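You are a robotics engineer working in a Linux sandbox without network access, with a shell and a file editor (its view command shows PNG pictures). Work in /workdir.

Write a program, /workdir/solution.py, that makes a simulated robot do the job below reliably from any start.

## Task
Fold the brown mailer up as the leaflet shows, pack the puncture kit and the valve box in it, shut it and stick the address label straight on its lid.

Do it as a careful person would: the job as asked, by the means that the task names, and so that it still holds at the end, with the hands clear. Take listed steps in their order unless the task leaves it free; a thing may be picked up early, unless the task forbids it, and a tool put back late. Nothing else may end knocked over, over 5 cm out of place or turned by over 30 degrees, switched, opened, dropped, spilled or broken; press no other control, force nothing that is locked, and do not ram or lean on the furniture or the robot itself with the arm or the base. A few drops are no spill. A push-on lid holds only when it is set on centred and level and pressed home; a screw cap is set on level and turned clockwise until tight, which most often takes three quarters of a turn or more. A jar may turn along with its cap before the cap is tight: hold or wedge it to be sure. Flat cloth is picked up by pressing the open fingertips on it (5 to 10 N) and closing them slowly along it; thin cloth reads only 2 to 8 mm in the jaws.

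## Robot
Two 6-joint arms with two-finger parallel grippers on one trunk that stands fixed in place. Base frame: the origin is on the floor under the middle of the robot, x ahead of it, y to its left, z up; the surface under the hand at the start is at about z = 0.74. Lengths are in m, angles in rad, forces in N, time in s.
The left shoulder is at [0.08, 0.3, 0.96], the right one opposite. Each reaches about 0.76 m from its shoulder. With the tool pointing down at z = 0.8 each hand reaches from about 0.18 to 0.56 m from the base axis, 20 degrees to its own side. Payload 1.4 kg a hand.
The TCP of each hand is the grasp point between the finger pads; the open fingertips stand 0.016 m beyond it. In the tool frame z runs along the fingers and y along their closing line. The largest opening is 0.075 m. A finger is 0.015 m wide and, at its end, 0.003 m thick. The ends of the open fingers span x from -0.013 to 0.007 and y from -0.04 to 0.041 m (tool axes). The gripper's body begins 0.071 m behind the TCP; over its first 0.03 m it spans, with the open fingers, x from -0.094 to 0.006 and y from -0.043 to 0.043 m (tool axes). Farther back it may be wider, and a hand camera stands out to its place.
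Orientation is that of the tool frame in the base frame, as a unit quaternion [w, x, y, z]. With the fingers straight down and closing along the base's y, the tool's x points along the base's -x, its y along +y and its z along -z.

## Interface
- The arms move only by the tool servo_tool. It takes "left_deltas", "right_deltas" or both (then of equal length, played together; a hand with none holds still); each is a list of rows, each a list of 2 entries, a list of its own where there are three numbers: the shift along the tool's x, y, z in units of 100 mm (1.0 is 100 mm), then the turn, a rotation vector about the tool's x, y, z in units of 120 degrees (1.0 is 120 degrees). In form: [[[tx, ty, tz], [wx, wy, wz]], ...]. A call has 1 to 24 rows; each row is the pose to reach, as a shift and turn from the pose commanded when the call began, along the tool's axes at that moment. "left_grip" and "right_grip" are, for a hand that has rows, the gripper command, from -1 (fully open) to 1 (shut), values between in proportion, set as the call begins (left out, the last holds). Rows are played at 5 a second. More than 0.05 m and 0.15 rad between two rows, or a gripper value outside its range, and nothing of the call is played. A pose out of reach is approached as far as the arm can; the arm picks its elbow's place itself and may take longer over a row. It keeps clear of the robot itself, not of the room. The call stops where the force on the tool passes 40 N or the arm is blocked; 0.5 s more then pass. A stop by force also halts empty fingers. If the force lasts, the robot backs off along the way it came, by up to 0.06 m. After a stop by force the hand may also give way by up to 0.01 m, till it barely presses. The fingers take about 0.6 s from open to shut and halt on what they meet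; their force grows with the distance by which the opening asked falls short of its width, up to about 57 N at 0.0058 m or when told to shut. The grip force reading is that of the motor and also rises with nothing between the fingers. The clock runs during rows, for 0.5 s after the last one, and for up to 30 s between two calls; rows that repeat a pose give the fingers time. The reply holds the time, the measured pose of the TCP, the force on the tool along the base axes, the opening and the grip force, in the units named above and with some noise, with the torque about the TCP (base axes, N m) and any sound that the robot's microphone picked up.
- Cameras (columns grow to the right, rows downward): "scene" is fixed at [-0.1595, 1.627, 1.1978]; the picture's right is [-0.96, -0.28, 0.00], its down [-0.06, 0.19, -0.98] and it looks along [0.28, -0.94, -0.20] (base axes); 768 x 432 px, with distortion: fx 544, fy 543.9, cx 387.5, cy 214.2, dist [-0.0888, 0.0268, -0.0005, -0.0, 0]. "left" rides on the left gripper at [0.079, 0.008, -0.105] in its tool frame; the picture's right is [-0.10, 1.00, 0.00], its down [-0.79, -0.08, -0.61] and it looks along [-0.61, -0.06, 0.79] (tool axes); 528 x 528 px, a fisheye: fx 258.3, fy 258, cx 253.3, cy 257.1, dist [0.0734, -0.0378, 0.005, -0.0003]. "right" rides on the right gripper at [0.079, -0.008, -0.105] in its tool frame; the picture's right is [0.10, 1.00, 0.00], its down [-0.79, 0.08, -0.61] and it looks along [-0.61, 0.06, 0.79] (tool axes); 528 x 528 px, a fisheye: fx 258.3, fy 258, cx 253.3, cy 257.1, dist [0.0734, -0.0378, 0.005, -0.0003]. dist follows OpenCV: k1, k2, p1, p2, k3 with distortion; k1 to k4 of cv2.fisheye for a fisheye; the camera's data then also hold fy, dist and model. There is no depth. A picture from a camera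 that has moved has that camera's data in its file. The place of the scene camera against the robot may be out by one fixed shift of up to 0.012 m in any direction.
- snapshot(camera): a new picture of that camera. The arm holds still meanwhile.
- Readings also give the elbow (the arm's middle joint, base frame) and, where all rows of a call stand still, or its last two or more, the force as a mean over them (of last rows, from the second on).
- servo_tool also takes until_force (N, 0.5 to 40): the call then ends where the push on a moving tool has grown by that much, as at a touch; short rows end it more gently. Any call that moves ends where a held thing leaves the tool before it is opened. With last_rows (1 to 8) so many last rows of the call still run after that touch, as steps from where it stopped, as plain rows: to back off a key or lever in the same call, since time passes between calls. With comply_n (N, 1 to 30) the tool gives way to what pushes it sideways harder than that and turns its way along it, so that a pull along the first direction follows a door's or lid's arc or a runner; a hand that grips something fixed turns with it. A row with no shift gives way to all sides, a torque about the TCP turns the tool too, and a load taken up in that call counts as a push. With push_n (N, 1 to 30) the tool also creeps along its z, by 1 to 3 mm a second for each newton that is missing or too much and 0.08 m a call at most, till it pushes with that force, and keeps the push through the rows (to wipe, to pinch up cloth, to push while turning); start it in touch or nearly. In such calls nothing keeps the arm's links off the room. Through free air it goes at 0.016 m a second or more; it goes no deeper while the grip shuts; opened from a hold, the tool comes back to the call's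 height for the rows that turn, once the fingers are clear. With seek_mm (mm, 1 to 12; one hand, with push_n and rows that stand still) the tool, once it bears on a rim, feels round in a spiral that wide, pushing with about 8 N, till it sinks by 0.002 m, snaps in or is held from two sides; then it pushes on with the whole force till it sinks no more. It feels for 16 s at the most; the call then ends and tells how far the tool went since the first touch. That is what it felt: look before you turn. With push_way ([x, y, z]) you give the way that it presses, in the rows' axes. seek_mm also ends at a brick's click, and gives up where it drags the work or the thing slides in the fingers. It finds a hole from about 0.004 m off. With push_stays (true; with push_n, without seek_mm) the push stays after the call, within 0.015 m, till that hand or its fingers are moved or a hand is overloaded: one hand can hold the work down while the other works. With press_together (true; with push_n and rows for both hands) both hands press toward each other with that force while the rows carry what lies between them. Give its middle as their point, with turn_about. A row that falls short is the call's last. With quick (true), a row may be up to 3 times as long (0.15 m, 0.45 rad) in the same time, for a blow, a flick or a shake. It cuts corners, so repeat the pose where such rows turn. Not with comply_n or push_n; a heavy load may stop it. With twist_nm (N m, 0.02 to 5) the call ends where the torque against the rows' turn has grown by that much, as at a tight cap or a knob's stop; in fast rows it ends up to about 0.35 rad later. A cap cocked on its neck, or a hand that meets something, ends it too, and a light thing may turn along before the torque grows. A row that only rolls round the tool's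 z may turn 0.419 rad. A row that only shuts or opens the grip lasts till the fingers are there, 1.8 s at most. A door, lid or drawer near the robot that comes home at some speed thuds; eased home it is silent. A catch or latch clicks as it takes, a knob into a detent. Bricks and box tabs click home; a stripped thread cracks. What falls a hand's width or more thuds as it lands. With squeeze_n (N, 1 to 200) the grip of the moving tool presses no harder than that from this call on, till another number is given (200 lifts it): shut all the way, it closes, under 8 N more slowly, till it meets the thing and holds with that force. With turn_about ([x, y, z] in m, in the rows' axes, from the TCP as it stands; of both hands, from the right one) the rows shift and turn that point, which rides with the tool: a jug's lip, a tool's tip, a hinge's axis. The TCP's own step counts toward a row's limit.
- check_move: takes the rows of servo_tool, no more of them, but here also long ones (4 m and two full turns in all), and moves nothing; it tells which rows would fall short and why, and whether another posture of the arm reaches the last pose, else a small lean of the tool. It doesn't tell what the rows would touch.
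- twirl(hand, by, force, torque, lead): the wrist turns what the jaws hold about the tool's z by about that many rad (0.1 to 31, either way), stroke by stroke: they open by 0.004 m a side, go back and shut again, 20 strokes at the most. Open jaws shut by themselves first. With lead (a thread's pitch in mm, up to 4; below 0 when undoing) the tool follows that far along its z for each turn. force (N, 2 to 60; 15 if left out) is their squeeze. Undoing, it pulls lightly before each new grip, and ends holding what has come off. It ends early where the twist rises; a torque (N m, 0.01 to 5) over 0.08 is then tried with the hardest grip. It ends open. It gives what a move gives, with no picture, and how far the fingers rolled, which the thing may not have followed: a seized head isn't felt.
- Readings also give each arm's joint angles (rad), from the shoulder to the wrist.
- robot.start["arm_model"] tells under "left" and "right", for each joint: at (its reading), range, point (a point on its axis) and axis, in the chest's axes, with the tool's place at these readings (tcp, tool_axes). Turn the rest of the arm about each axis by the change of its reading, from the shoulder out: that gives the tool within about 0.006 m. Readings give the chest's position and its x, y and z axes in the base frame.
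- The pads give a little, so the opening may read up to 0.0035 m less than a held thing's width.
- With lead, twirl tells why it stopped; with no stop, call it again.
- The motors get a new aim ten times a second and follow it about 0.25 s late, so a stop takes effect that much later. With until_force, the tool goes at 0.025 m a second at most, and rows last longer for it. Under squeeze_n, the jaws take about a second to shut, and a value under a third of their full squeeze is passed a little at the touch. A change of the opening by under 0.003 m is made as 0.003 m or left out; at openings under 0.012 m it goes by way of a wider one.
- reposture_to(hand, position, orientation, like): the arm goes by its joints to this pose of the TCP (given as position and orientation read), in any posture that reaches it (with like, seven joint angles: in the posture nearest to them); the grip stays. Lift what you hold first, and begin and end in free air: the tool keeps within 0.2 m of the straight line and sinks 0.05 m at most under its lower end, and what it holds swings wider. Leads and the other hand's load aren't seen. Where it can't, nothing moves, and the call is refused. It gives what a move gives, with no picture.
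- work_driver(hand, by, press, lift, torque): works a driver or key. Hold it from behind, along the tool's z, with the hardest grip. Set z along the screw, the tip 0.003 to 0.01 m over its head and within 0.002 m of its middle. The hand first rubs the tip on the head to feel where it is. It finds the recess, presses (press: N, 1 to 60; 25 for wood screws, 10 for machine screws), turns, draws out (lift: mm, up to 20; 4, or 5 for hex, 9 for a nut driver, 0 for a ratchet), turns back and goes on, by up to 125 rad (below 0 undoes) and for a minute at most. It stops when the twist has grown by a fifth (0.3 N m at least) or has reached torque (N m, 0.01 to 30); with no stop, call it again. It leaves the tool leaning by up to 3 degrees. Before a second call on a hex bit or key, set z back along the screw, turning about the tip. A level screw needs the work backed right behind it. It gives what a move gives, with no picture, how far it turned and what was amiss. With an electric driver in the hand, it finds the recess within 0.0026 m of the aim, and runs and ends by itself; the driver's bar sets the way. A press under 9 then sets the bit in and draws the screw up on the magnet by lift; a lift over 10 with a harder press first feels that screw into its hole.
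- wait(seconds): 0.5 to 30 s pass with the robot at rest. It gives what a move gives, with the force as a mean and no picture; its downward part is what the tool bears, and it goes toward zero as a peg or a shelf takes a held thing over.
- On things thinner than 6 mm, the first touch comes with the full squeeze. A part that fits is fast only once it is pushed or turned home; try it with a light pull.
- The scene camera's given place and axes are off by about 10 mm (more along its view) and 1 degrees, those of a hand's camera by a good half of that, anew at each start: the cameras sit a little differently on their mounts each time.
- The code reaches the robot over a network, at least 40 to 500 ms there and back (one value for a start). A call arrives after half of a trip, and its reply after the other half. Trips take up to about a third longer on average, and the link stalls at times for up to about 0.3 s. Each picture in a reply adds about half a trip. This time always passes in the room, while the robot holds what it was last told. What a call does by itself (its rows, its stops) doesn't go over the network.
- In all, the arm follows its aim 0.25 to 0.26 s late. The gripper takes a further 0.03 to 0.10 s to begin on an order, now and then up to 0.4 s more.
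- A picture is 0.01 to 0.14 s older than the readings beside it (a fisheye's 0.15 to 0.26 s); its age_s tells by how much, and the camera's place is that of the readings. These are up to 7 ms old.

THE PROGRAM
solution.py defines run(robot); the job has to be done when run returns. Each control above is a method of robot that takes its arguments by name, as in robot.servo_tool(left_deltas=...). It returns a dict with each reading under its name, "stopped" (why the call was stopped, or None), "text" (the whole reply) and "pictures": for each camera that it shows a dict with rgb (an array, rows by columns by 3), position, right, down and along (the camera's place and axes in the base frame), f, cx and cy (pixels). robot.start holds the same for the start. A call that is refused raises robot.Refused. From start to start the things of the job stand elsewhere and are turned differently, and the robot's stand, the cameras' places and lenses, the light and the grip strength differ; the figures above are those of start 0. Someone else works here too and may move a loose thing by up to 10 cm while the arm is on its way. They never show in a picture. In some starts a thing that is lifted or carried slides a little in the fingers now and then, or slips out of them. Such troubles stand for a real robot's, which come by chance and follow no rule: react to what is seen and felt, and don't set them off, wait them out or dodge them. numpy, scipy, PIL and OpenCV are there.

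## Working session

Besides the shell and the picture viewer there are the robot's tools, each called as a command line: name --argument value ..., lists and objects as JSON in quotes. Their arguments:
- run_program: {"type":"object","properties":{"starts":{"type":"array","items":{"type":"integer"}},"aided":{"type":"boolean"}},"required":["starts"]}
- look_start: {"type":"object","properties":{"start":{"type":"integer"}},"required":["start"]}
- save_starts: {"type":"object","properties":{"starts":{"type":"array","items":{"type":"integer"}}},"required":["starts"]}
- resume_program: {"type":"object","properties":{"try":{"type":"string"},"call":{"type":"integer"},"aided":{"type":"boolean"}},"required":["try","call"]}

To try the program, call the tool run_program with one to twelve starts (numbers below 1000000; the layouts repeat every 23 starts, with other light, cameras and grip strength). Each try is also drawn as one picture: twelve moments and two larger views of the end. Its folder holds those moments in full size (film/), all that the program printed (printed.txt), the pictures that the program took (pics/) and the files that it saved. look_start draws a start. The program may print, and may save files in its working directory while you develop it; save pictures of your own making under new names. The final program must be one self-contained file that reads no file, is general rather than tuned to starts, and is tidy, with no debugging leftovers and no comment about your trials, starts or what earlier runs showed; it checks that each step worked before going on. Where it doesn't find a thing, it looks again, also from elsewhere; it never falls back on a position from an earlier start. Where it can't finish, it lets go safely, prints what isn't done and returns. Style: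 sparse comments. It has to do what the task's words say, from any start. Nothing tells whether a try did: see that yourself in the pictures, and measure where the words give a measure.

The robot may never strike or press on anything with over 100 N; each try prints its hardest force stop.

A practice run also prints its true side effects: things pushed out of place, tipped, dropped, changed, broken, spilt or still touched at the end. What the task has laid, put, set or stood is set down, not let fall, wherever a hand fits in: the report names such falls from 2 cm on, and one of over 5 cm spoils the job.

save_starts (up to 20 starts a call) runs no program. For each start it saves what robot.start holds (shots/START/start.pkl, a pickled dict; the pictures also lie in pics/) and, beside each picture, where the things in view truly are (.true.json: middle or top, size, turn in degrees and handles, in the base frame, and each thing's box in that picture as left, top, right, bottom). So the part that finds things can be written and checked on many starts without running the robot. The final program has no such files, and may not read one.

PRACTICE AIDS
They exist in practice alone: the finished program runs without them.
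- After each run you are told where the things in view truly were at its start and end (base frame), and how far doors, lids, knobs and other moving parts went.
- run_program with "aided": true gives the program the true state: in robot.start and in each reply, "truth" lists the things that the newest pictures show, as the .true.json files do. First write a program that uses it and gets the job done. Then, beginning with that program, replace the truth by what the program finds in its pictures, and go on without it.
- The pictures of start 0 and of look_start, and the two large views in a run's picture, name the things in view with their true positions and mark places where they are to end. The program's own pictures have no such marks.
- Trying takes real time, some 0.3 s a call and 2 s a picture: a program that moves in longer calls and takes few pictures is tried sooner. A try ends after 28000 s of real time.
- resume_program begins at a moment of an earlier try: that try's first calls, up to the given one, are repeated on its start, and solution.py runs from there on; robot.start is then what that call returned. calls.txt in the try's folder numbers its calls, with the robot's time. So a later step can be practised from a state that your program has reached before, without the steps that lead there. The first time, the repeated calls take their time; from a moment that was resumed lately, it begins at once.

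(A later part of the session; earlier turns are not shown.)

```bash
cd /workdir/dev; wc -l *.py *.sh; cat build.sh; cat p1_arm.py
```

```text
    16 an1.py
    29 an2.py
    35 an3.py
    37 an4.py
    19 an5.py
   105 base0.py
    27 e1.py
     5 e10.py
    13 e11.py
    21 e12.py
     4 e13.py
    11 e14.py
    20 e2.py
    31 e3.py
    15 e4.py
    19 e5.py
    32 e6.py
    35 e7.py
    19 e8.py
    22 fitarm.py
    53 fitcol.py
    45 geo.py
    23 lay.py
    22 meas.py
    35 off.py
    48 p0_dev.py
   349 p1_arm.py
   291 p2_eyes.py
   155 p3_room.py
   212 p4_plan.py
   250 p5_steps.py
   119 p6_job.py
    18 show.py
    66 vis0.py
    83 x_common.py
     6 build.sh
     4 lg.sh
  2294 total
#!/bin/bash
# build.sh main.py [run mark]
cd /workdir/dev
cat p1_arm.py p0_dev.py p[2-9]_*.py x_common.py $1 > ../solution.py
if [ -n "$2" ]; then f=$(ls ../runs/$(printf %03d $2)_*/$3.pkl); echo "RESUME = '$(base64 -w0 $f)'" >> ../solution.py; echo $f; grep -h "MARK $3" $(dirname $f)/log.txt; fi
python3 -c "import ast;ast.parse(open('../solution.py').read())"
"""Fold the mailer, pack it, shut it and label it."""
from collections import namedtuple
from functools import partial
from heapq import heappop, heappush
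from itertools import product

import cv2
import numpy as np
from scipy.ndimage import map_coordinates
from scipy.sparse import coo_matrix
from scipy.sparse.csgraph import dijkstra
from scipy.spatial.transform import Rotation

MM = 1e-3
TABLE = 0.74
HANDS = ("left", "right")
UP = np.array([0.0, 0.0, 1.0])
DOWN = np.diag([-1.0, 1.0, -1.0])
SLACK = np.zeros((2, 3))


class Snag(Exception):
    """A move didn't go as planned."""


class GiveUp(Exception):
    """The job can't be finished."""


def vec(*a):
    return np.array(a, float)


def norm(v):
    return np.linalg.norm(v, axis=-1)


def unit(v):
    return v / np.maximum(norm(v), 1e-12)[..., None]


def about(k, angle):
    """Rotation matrices about axis k, for one angle or an array of them."""
    i, j = (k + 1) % 3, (k + 2) % 3
    R = np.zeros(np.shape(angle) + (3, 3))
    R[..., k, k] = 1
    R[..., i, i] = R[..., j, j] = np.cos(angle)
    R[..., j, i] = np.sin(angle)
    R[..., i, j] = -R[..., j, i]
    return R


rx, ry, rz = (partial(about, k) for k in range(3))


def apply(R, v):
    return (R @ v[..., None])[..., 0]


def rot(w):
    return cv2.Rodrigues(np.asarray(w, float))[0]


def rotvec(R):
    return Rotation.from_matrix(R).as_rotvec()


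rad, deg = np.radians, np.degrees


def wrench(force, at=(0, 0, 0)):
    """A force, and its torque about the point from which at is measured."""
    return np.array([force, np.cross(at, force)], float)


def tool(heading=0.0, pitch=0.0, lean=0.0):
    """Fingers down, the gripper's bulge toward heading; pitch swings the fingertips that way, lean to its left."""
    return rz(rad(heading)) @ rx(rad(lean)) @ ry(-rad(pitch)) @ DOWN


# ---------------------------------------------------------------- arms

UPPER, FORE, BEND, WRIST = 0.264, 0.25224, 0.24017, 0.0739
TIP = vec(0, 0, 0.016)
HAND = vec(0.044, 0, 0.1666) + TIP
LOW = vec(-2.58, -1.535, 0.035, -1.535, 0.035, -2.059)
HIGH = vec(3.02, 2.059, 3.054, 1.535, 3.106, 2.059)
STIFFNESS = vec(80, 80, 80, 14, 20, 10)
# The give beyond the motors, which the readings don't show.
FLEX = vec(1.3, 1.3, 2, 13, 15, 10) * 1e-3
FRICTION = vec(4.2, 12, 10, 6.5, 5.5, 6) * 1e-3
# Per arm: joint offsets, sag, backlash, camera shift, camera turn.
CAL_MEAN = np.r_[np.zeros(6), FLEX, 3e-3, 1e-3, 1e-3, 3e-3, 2e-3, 7e-3, np.zeros(6)]
CAL_SD = np.r_[[0.03] * 6, 1e-5, 1e-3, 2e-3, 8e-3, 0.01, 6e-3, [2e-3] * 5, 3e-3, [3.5e-3] * 3, [7e-3] * 3]


def foot(side):
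    return vec(0.06, 0.3 * side, 0.96)


def chain(side, q):
    """A point on each joint's axis, the axes, and the tool's orientation; side is 1 (left) or -1 (right)."""
    Z = rz(-side * q[..., 0])
    shoulder = foot(side) + 0.02 * Z[..., 0]
    elbow = shoulder + UPPER * (Z @ ry(q[..., 1]))[..., 2]
    knuckle = elbow + FORE * (Z @ ry(q[..., 1] + q[..., 2] - BEND))[..., 2]
    A = Z @ ry(q[..., 1] + q[..., 2] + q[..., 3])
    wrist = knuckle + WRIST * A[..., 2]
    R = A @ rx(-side * (q[..., 4] - np.pi / 2)) @ rz(-side * q[..., 5])
    points = np.stack([shoulder - 0.02 * Z[..., 0], shoulder, elbow, knuckle, wrist, wrist], -2)
    return points, np.stack([-side * Z[..., 2], Z[..., 1], Z[..., 1], Z[..., 1], -side * A[..., 0], -side * R[..., 2]], -2), R


def forward(side, q):
    """Fingertip pose for joint angles q."""
    points, _, R = chain(side, q)
    return points[..., 5, :] + R @ HAND, R


def inverse(side, tip, R):
    """Joint angles for a fingertip pose; the elbow is left straight where it is out of reach."""
    w = tip - R @ HAND - foot(side)
    heading = np.arctan2(w[..., 1], w[..., 0])
    B = rz(-heading) @ R
    c = np.arctan2(B[..., 0, 2], B[..., 2, 2]) % (2 * np.pi)
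    C = ry(-c) @ B
    r, z = norm(w[..., :2]) - 0.02 - WRIST * np.sin(c), w[..., 2] - WRIST * np.cos(c)
    e = np.arccos(np.clip((r * r + z * z - UPPER ** 2 - FORE ** 2) / (2 * UPPER * FORE), -1, 1))
    a = np.arctan2(r, z) - np.arctan2(FORE * np.sin(e), UPPER + FORE * np.cos(e))
    return np.stack([-side * heading, a, e + BEND, c - a - e - BEND,
                     np.pi / 2 - side * np.arctan2(-C[..., 1, 2], C[..., 2, 2]),
                     -side * np.arctan2(-C[..., 0, 1], C[..., 0, 0])], -1)


def leeway(q):
    """How far the joints are from their stops and the elbow from straight, in rad."""
    return np.minimum(np.minimum(q - LOW, HIGH - q).min(-1), (q[..., 2] - BEND) / 4 - 0.02)


def joint_axes(side, q):
    return chain(side, q)[:2]


def jacobian(side, q, point):
    points, axes = joint_axes(side, q)
    return np.cross(axes, point - points).T


def joint_loads(side, q, push):
    points, axes, R = chain(side, q)
    lever = (points[..., 5, :] + R @ HAND)[..., None, :] - points
    return (axes * (np.cross(lever, push[..., :1, :]) + push[..., 1:, :])).sum(-1)


def gravity_torque(side, q):
    points, axes = joint_axes(side, q)
    tip, R = forward(side, q)
    centres = [(points[k] + points[k + 1]) / 2 for k in (1, 2, 3)] + [points[4], tip + R @ vec(-0.044, 0, -0.126)]
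    torque = np.zeros(6)
    for k, (mass, centre) in enumerate(zip((1.47, 0.98, 0.47, 0.4, 0.8), centres)):
        torque[:k + 2] += 9.81 * mass * np.cross(axes, centre - points)[:k + 2, 2]
    return torque


class Arm:
    def __init__(self, name, start):
        self.name, self.side = name, 1 if name == "left" else -1
        self.cal = CAL_MEAN.copy()
        self.way = np.zeros(6)
        self.bias = np.zeros(6)
        self.lead = np.zeros(6)
        self.push, self.load = SLACK, np.zeros(6)
        self.grip, self.adrift = -1.0, False
        model, picture = start["arm_model"][name], start["pictures"][name]
        R = Rotation.from_matrix(np.array(model["tool_axes"]).T).as_matrix()
        tip = np.array(model["tcp"]) + vec(0, 0, 0.96) + R @ TIP
        self.command = tip, R
        self.q = inverse(self.side, tip, R)
        self.aim = self.command
        view = View(picture)
        self.mount = R.T @ (view.p - tip), R.T @ view.R
        self.read(start)

    def read(self, reply):
        q = np.array(reply[self.name + "_joint angles"])[[0, 1, 3, 4, 5, 6]]
        tip, R = forward(self.side, q)
        tcp = tip - R @ TIP
        J = jacobian(self.side, q, tcp)
        q = q + J.T @ np.linalg.solve(J @ J.T + 0.02 * np.eye(3), np.array(reply[self.name + "_position"]) - tcp)
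        step = q - self.q
        self.way = np.clip(self.way + np.where(np.abs(step) > 0.0015, step / 0.005, 0), -1, 1)
        self.q = q
        self.gap = reply[self.name + "_finger_gap"]
        self.force = np.array(reply[self.name + "_force"])

    def slack(self, q, way, cal=None):
        """True joint angles less those read."""
        cal = self.cal if cal is None else cal
        return cal[:6] - cal[6:12] * gravity_torque(self.side, q) - cal[12:18] * way

    @property
    def pose(self):
        return forward(self.side, self.q + self.slack(self.q, self.way) - FLEX * self.load)

    @property
    def tip(self):
        return self.pose[0]

    def reaches(self, tip, R, margin=0.1):
        return leeway(inverse(self.side, tip, R)) > margin

    def joints_for(self, tip, R):
        q = inverse(self.side, tip, R)
        if leeway(q) < -0.019:
            raise Snag(f"the {self.name} hand can't reach {np.round(tip, 3)}")
        return q - self.slack(q, 0)

    def commands(self, poses, pushes):
        """Commanded poses that make the soft, sticky joints follow the given true poses."""
        wanted = [self.joints_for(*self.aim)] + [self.joints_for(*pose) for pose in poses]
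        out = []
        for k, (pose, push) in enumerate(zip(poses, pushes), 1):
            self.lead = np.clip(self.lead + (wanted[k] - wanted[k - 1]) / 0.001, -1, 1)
            self.load = joint_loads(self.side, wanted[k], push)
            q = wanted[k] + self.lead * (0.9 * FRICTION + self.cal[12:18]) + self.bias + self.load * (1 / STIFFNESS + FLEX)
            out.append(np.clip(q, LOW + 0.004, HIGH - 0.004))
        self.aim, self.push = poses[-1], pushes[-1]
        return [forward(self.side, q) for q in out]

    def rows(self, commands):
        tip0, R0 = self.command
        tcp0 = tip0 - R0 @ TIP
        return [[list(R0.T @ (tip - R @ TIP - tcp0) / 0.1), list(rotvec(R0.T @ R) / rad(120))] for tip, R in commands]

    def shortfall(self, way):
        """The further force along way that would bring the fingertip to its aim."""
        give = ((jacobian(self.side, self.q, self.aim[0]).T @ way) ** 2 / STIFFNESS).sum()
        return (self.aim[0] - self.tip) @ way / give

    def miss(self):
        """Joint angles still to go to the aim."""
        return self.joints_for(*self.aim) + self.cal[12:18] * self.way - self.q


def resample(tracks, speed, rest=1):
    """Equal-length tracks of (tip, R, push) waypoints, cut into rows that ease in and out."""
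    spans = np.full(len(tracks[0]) - 1, 1e-3)
    for track in tracks:
        for k, (a, b) in enumerate(zip(track, track[1:])):
            spans[k] = max(spans[k], norm(b[0] - a[0]) / (speed / 5), norm(rotvec(a[1].T @ b[1])) / min(speed + 0.03, 0.11),
                           norm(b[2] - a[2]) @ vec(0.4, 5))
    marks = np.r_[0, np.cumsum(spans)]
    ramp = min(speed / 0.03, marks[-1] ** 0.5)
    count = int(np.ceil(marks[-1] + ramp))
    pace = np.minimum(1, np.minimum(np.arange(count) + 1, count - np.arange(count)) / (ramp + 1))
    along = np.r_[np.cumsum(pace) / pace.sum() * marks[-1], [marks[-1]] * rest]
    out = []
    for track in tracks:
        rows = []
        for s in along:
            k = min(np.searchsorted(marks, s, side="right") - 1, len(spans) - 1)
            t, a, b = (s - marks[k]) / spans[k], track[k], track[k + 1]
            rows.append((a[0] + t * (b[0] - a[0]), a[1] @ rot(t * rotvec(a[1].T @ b[1])), a[2] + t * (b[2] - a[2])))
        out.append(rows)
    return out


class Body:
    """Both arms, moved in true fingertip poses."""

    def __init__(self, robot):
        self.robot = robot
        self.left, self.right = self.arms = [Arm(name, robot.start) for name in HANDS]
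        self.reply, self.clicks = robot.start, 0

    def take(self, reply):
        for arm in self.arms:
            arm.read(reply)
        self.reply = reply
        self.clicks += "click" in reply["text"]

    def play(self, paths, speed=0.12, grips=None, rest=1, **options):
        """paths: arm -> waypoints (tip, R[, push]); a push is the wrench that the fingertip is to exert."""
        arms = list(paths)
        tracks = [[(*arm.aim, arm.push)] + [(w[0], w[1], w[2] if len(w) > 2 else SLACK) for w in paths[arm]]
                  for arm in arms]
        commands = {arm: arm.commands([r[:2] for r in rows], [r[2] for r in rows])
                    for arm, rows in zip(arms, resample(tracks, speed, rest))}
        for arm, grip in (grips or {}).items():
            arm.grip = float(np.clip(grip, -1, 1))
        return self.send(commands, **options)

    def send(self, commands, **options):
        count = len(next(iter(commands.values())))
        for part in np.array_split(np.arange(count), -(-count // 24)):
            call = dict(options)
            for arm, poses in commands.items():
                call[arm.name + "_deltas"] = arm.rows([poses[k] for k in part])
                call[arm.name + "_grip"] = arm.grip
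                arm.command = poses[part[-1]]
            self.take(self.robot.servo_tool(**call))
            trace(self, list(commands))  # DEV
            if self.reply["stopped"] or "out of reach" in self.reply["text"]:
                for arm in commands:
                    self.lost(arm)
                raise Snag(self.reply["stopped"] or "out of reach")

    def lost(self, arm):
        """After a call that was cut short, take the command to lie where the arm is."""
        arm.command = forward(arm.side, arm.q)
        arm.push, arm.load, arm.lead = SLACK, np.zeros(6), np.zeros(6)
        arm.aim, arm.adrift = arm.pose, True

    def resync(self, arm):
        """In free air: make the robot's commanded pose the one that is reckoned with here."""
        tip, R = arm.command = forward(arm.side, arm.q)
        self.take(self.robot.reposture_to(hand=arm.name, position=list(tip - R @ TIP), like=self.reply[arm.name + "_joint angles"],
                                          orientation=list(np.roll(Rotation.from_matrix(R).as_quat(), 1))))
        arm.aim, arm.bias, arm.adrift = arm.pose, np.zeros(6), False

    def move(self, arm, tip, R=None, push=(0, 0, 0), grip=None, **options):
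        R = arm.aim[1] if R is None else R
        return self.play({arm: [(tip, R, wrench(push))]}, grips=None if grip is None else {arm: grip}, **options)

    def shift(self, arm, by, **options):
        return self.move(arm, arm.aim[0] + by, **options)

    def settle(self, *arms, within=2.5 * MM, tries=2):
        """In free air: nudge each joint on through its friction till the fingertip is at its aim."""
        for _ in range(tries):
            commands = {}
            for arm in arms:
                if norm(arm.tip - arm.aim[0]) < within:
                    continue
                miss = arm.miss()
                moving = np.abs(miss) > 0.0012
                onward = moving & (np.sign(miss) == np.sign(arm.lead))
                arm.bias = np.clip(arm.bias + np.where(onward, 0.8, 0.4 * moving) * miss, -0.012, 0.012)
                arm.lead = np.where(moving, np.sign(miss), arm.lead)
                commands[arm] = arm.commands([arm.aim], [arm.push]) * 2
            if not commands:
                break
            self.send(commands)

    def rebase(self, arm, cal):
        """A new calibration; the aim is renamed so that the arm stays put."""
        q = arm.joints_for(*arm.aim)
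        arm.cal = cal
        arm.aim = forward(arm.side, q + arm.slack(q, 0))
```

```bash
cd /workdir/dev; cat p2_eyes.py
```

```text
# ---------------------------------------------------------------- cameras

class View:
    """A hand camera's picture, with its fisheye model and pose."""

    def __init__(self, picture):
        self.p = np.array(picture["position"], float)
        self.R = Rotation.from_matrix(np.array([picture[k] for k in ("right", "down", "along")]).T).as_matrix()
        self.f, self.c = vec(picture["f"], picture["fy"]), vec(picture["cx"], picture["cy"])
        self.k = np.array(picture["dist"], float)
        self.rgb = cv2.GaussianBlur(np.asarray(picture["rgb"], np.float32), (0, 0), 0.7)
        self.light = self.rgb.mean(2)
        self.brown = self.rgb[..., 0] - self.rgb[..., 2]

    def stretch(self, angle):
        s = angle * angle
        return 1 + s * (self.k[0] + s * (self.k[1] + s * (self.k[2] + s * self.k[3])))

    def project(self, points):
        X = (points - self.p) @ self.R
        r = np.maximum(np.hypot(X[..., 0], X[..., 1]), 1e-12)
        angle = np.minimum(np.arctan2(r, X[..., 2]), 1.7)
        return X[..., :2] * (angle * self.stretch(angle) / r)[..., None] * self.f + self.c

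    def rays(self, pixels):
        m = (pixels - self.c) / self.f
        d = np.maximum(norm(m), 1e-9)
        angle = d
        for _ in range(6):
            angle = d / self.stretch(angle)
        return np.concatenate([m * (np.sin(angle) / d)[..., None], np.cos(angle)[..., None]], -1) @ self.R.T

    def on_level(self, pixels, z):
        d = self.rays(pixels)
        return self.p + d * ((z - self.p[2]) / np.minimum(d[..., 2], -1e-3))[..., None]

    def inside(self, pixels):
        size = vec(*self.light.shape[::-1])
        return (norm((pixels - self.c) / self.f) < 1.13) & np.all((pixels > 2) & (pixels < size - 3), -1)

    def sample(self, image, pixels):
        return map_coordinates(image, [pixels[..., 1], pixels[..., 0]], order=1)


# ---------------------------------------------------------------- the mailer's shape

CARD = 3.0


def blank_panels():
    """name: (parent, point on the crease, its axis, outline), in mm on the flat blank."""
    def both(half):
        return half + [(-x, y) for x, y in half[::-1]]

    panels = {
        "base": (None, None, None, both([(83.2, -61.5), (83.2, 61.5)])),
        "front": ("base", (0, -61.5), (-1, 0), both([(12, -116.5), (80, -116.5), (80, -61.5)])),
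        "back": ("base", (0, 61.5), (1, 0), both([(80, 61.5), (80, 116.5)])),
        "lid": ("back", (0, 116.5), (1, 0), both([(72.5, 116.5), (72.5, 236.2)])),
        "tuck": ("lid", (0, 236.2), (1, 0), both([(68, 236.2), (68, 266), (62.3, 278.4), (50, 283.8)])),
    }
    ear = [(80, 64), (136.7, 64), (136.7, 100.5), (111, 112.8), (80, 114.8)]
    sides = {
        "front_ear": ("front", 80, [(x, -y) for x, y in ear[::-1]]),
        "back_ear": ("back", 80, ear),
        "outer": ("base", 83.2, [(83.2, -61.5), (138.3, -61.5), (138.3, 61.5), (83.2, 61.5)]),
        "top": ("outer", 138.3, [(138.3, -59.5), (145.1, -59.2), (145.1, 59.2), (138.3, 59.5)]),
        "inner": ("top", 145.1, [(145.1, -59.2), (198.6, -56.5), (198.6, 56.5), (145.1, 59.2)]),
        "wing": ("lid", 72, [(72, 120), (82, 124), (94, 132.3), (106.8, 149), (117.8, 170), (118, 213), (72, 229.3)]),
    }
    for s, end in ((1, "_r"), (-1, "_l")):
        for name, (parent, x, outline) in sides.items():
            panels[name + end] = (parent + end * (parent in sides), (s * x, 0), (0, -s),
                                  [(s * x, y) for x, y in outline[::s]])
    return panels


PANELS = blank_panels()
NAMES = list(PANELS)
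INDEX = {name: k for k, name in enumerate(NAMES)}
PARENT = [INDEX.get(PANELS[name][0]) for name in NAMES]
OUTLINES = [np.array(PANELS[name][3]) * MM for name in NAMES]
MOVES_WITH = np.eye(len(NAMES), dtype=bool)
for _k, _parent in enumerate(PARENT[1:], 1):
    MOVES_WITH[_k] |= MOVES_WITH[_parent]
SLOTS = [vec(x, y, 0) * MM for x in (-77.6, 77.6) for y in (-31.5, 31.5)]


def edge_samples():
    panel, points, outward = [], [], []
    for k, outline in enumerate(OUTLINES):
        for a, b in zip(outline, np.roll(outline, -1, 0)):
            notch = NAMES[k] == "front" and abs(a[0] + b[0]) < MM and abs(a[0]) < 20 * MM
            count = 0 if notch else int(norm(b - a) / (5 * MM))
            for t in (np.arange(count) + 0.5) / max(count, 1):
                panel.append(k)
                points.append([*(a + t * (b - a)), 0])
                outward.append(unit(vec(b[1] - a[1], a[0] - b[0], 0)))
    return np.array(panel), np.array(points), np.array(outward)


EDGE_PANEL, EDGE_POINT, EDGE_OUT = edge_samples()


class Shape:
    """The mailer at state (x, y, yaw, crease angles): a rigid pose for the mid-plane of each panel."""

    def __init__(self, state):
        self.state = state
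        self.R, self.t = [rz(state[2])], [vec(state[0], state[1], TABLE + CARD / 2 * MM)]
        self.pivot, self.axis = [self.t[0]], [UP]
        for k, name in enumerate(NAMES[1:], 1):
            R, t = self.R[PARENT[k]], self.t[PARENT[k]]
            point, axis = vec(*PANELS[name][1], 0) * MM, vec(*PANELS[name][2], 0)
            turned = R @ rot(axis * state[2 + k])
            self.R.append(turned)
            self.t.append(t + R @ point - turned @ point)
            self.pivot.append(t + R @ point)
            self.axis.append(R @ axis)
        self.R, self.t, self.pivot, self.axis = map(np.array, (self.R, self.t, self.pivot, self.axis))

    def at(self, name, x, y, z=0.0):
        return self.t[INDEX[name]] + self.R[INDEX[name]] @ vec(x, y, z) * MM

    def first_hit(self, origin, rays):
        """Distance to, and number of, the first panel on each ray (-1 for none)."""
        best, which = np.full(len(rays), np.inf), np.full(len(rays), -1)
        for k, outline in enumerate(OUTLINES):
            o, d = (origin - self.t[k]) @ self.R[k], rays @ self.R[k]
            reach = -o[2] / np.where(np.abs(d[:, 2]) < 1e-9, 1e-9, d[:, 2])
            hit = o[:2] + reach[:, None] * d[:, :2]
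            along = np.roll(outline, -1, 0) - outline
            normal = np.c_[along[:, 1], -along[:, 0]]
            ok = (reach > 0) & (reach < best) & np.all(hit @ normal.T <= (outline * normal).sum(1) + 1e-12, 1)
            best[ok], which[ok] = reach[ok], k
        return best, which

    def edges(self, view):
        """Visible edge points: sample numbers, places, pixels, outward image normals, and the panel behind."""
        R = self.R[EDGE_PANEL]
        points = np.einsum("nij,nj->ni", R, EDGE_POINT) + self.t[EDGE_PANEL]
        out, up = np.einsum("nij,nj->ni", R, EDGE_OUT), R[:, :, 2]
        sight = unit(points - view.p)
        across = unit(np.cross(np.cross(out, up), sight))
        across *= np.where((across * out).sum(1) < 0, -1, 1)[:, None]
        reach, _ = self.first_hit(view.p, sight)
        seen = reach > norm(points - view.p) - 4 * MM
        points = points + up * np.sign((across * up).sum(1))[:, None] * CARD / 2 * MM
        pixels = view.project(points)
        along = view.project(points + np.cross(out, up) * MM) - pixels
        normal = unit(np.c_[along[:, 1], -along[:, 0]])
        normal *= np.sign(((view.project(points + across * MM) - pixels) * normal).sum(1))[:, None]
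        k = np.flatnonzero(seen & view.inside(pixels) & (norm(along) > 0.2))
        behind = self.first_hit(view.p, view.rays(pixels[k] + 2 * normal[k]))[1]
        further = self.first_hit(view.p, view.rays(pixels[k] + 7 * normal[k]))[1]
        return k, points[k], pixels[k], normal[k], np.where(behind < 0, further, behind)

    def motion(self, points, panels):
        """How points on the given panels move with the state."""
        swing = np.cross(self.axis[None], points[:, None] - self.pivot[None]) * MOVES_WITH[panels][..., None]
        return np.concatenate([np.broadcast_to(np.eye(3)[:2], (len(points), 2, 3)), swing], 1)


# ---------------------------------------------------------------- estimating

STATE = 2 + len(NAMES)
CAL = len(CAL_MEAN)
PLAY_SD = vec(1.5, 1.5, 1.5, 2.5, 2.5, 4) * 1e-3


def peak(score, steps):
    """Sub-step place and height of each row's maximum."""
    rows, k = np.arange(len(score)), np.clip(score.argmax(1), 1, score.shape[1] - 2)
    a, b, c = score[rows, k - 1], score[rows, k], score[rows, k + 1]
    return steps[k] + (steps[1] - steps[0]) * np.clip((a - c) / np.minimum(2 * (a - 2 * b + c), -1e-6), -1, 1), b


class Eyes:
    """One Gaussian belief over the mailer's state and both arms' calibration, refined by every picture."""

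    def __init__(self, body):
        self.body = body
        self.x = np.r_[np.zeros(STATE), CAL_MEAN, CAL_MEAN]
        self.P = np.diag(np.r_[np.full(STATE, 1e-4), CAL_SD, CAL_SD] ** 2)

    @property
    def shape(self):
        return Shape(self.x[:STATE])

    def cal_slice(self, arm):
        start = STATE + CAL * (arm.side < 0)
        return slice(start, start + CAL)

    def doubt(self, k, sd, value=None):
        self.P[k, :] = self.P[:, k] = 0
        self.P[k, k] = sd ** 2
        if value is not None:
            self.x[k] = value

    def expect(self, sd=8, **angles):
        for name, angle in angles.items():
            self.doubt(2 + INDEX[name], rad(sd), None if angle is None else rad(angle))

    def moved(self, shift=3 * MM, turn=2, pose=(None,) * 3):
        for k, sd in enumerate((shift, shift, rad(turn))):
            self.doubt(k, sd, pose[k])

    def angle(self, name):
        return deg(self.x[2 + INDEX[name]])

    def view(self, arm, picture=None):
        view = View(picture or self.body.robot.snapshot(camera=arm.name)["pictures"][arm.name])
        R = view.R @ arm.mount[1].T
        view.arm, view.way, view.gap, view.load = arm, arm.way.copy(), arm.gap, arm.load
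        view.q = inverse(arm.side, view.p - R @ arm.mount[0], R)
        view.p, view.R = self.camera(view, arm.cal, np.zeros(6))
        return view

    def camera(self, view, cal, play):
        arm = view.arm
        tip, R = forward(arm.side, view.q + arm.slack(view.q, view.way, cal) - FLEX * view.load + play)
        return tip + R @ (arm.mount[0] + cal[18:21]), R @ rot(cal[21:24]) @ arm.mount[1]

    def camera_motion(self, view):
        """How the camera shifts and turns with the calibration and with the joints' play."""
        points, axes = joint_axes(view.arm.side, view.q)
        joints = np.c_[np.cross(axes, view.p - points), axes].T
        R, none = view.R @ view.arm.mount[1].T, np.zeros((3, 3))
        sag = gravity_torque(view.arm.side, view.q)
        return np.hstack([joints, -joints * sag, -joints * view.way, np.vstack([R, none]), np.vstack([none, R])]), joints

    def outline_matches(self, view, shape, reach):
        """Points of the outline against the background, and the pixels where the picture has them."""
        k, points, pixels, normal, behind = shape.edges(view)
        free = behind < 0
        k, points, pixels, normal = k[free], points[free], pixels[free], normal[free]
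        steps = np.arange(-reach - 3, reach + 3.1, 0.5)
        line = pixels[:, None] + normal[:, None] * steps[None, :, None]
        brown, light = view.sample(view.brown, line), view.sample(view.light, line)
        tint = brown / (light + 8)
        card = (tint[:, :-12] > 0.3) & (light[:, :-12] > 45) & (tint[:, 12:] < 0.6 * tint[:, :-12])
        score = np.where(card & (light[:, 12:] > 0.45 * light[:, :-12]), brown[:, 4:-8] - brown[:, 8:-4], 0)
        offset, height = peak(score * np.exp(-0.5 * (steps[6:-6] / (1.5 * reach)) ** 2), steps[6:-6])
        ok = height > 8
        return EDGE_PANEL[k][ok], points[ok], normal[ok], (pixels + normal * offset[:, None])[ok]

    def fit(self, views, reaches=(12, 8, 5, 3, 3)):
        """Refine the belief so that the model's edges lie on those in the views."""
        n = len(self.x)
        prior = np.r_[self.x, np.zeros(6 * len(views))]
        info = np.diag(np.r_[np.zeros(n), np.tile(PLAY_SD ** -2, len(views))])
        info[:n, :n] = np.linalg.inv(self.P)
        x = prior.copy()

        def place(i, view):
            view.p, view.R = self.camera(view, x[self.cal_slice(view.arm)], x[n + 6 * i:n + 6 * i + 6])

        for reach in reaches:
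            shape, found = Shape(x[:STATE]), []
            for i, view in enumerate(views):
                place(i, view)
                panels, points, normal, target = self.outline_matches(view, shape, reach)
                found.append((panels, np.einsum("nji,nj->ni", shape.R[panels], points - shape.t[panels]), normal, target))
            for _ in range(3):
                shape, H, g, errors = Shape(x[:STATE]), info.copy(), info @ (x - prior), []
                for i, (view, (panels, local, normal, target)) in enumerate(zip(views, found)):
                    place(i, view)
                    points = np.einsum("nij,nj->ni", shape.R[panels], local) + shape.t[panels]
                    error = ((view.project(points) - target) * normal).sum(1)
                    slope = np.stack([((view.project(points + d) - target) * normal).sum(1) - error
                                      for d in np.eye(3) * 1e-5], 1) / 1e-5
                    by_camera = -np.c_[slope, np.cross(points - view.p, slope)]
                    by_cal, by_play = self.camera_motion(view)
                    J = np.zeros((len(points), len(x)))
                    J[:, :STATE] = np.einsum("nkj,nj->nk", shape.motion(points, panels), slope)
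                    J[:, self.cal_slice(view.arm)] = by_camera @ by_cal
                    J[:, n + 6 * i:n + 6 * i + 6] = by_camera @ by_play
                    scale = np.hypot(reach / 5, 0.4 * MM * norm(slope))
                    weight = 1 / (1 + (error / scale) ** 2) / (2 * scale) ** 2
                    H += J.T @ (J * weight[:, None])
                    g += J.T @ (weight * error)
                    errors.append(error / scale)
                x -= np.linalg.solve(H, g)
        for i, view in enumerate(views):
            place(i, view)
        self.x, self.P = x[:n], np.linalg.inv(H)[:n, :n]
        for arm in self.body.arms:
            self.body.rebase(arm, self.x[self.cal_slice(arm)].copy())
        return int((np.abs(np.concatenate(errors)) < 1.5).sum())
```

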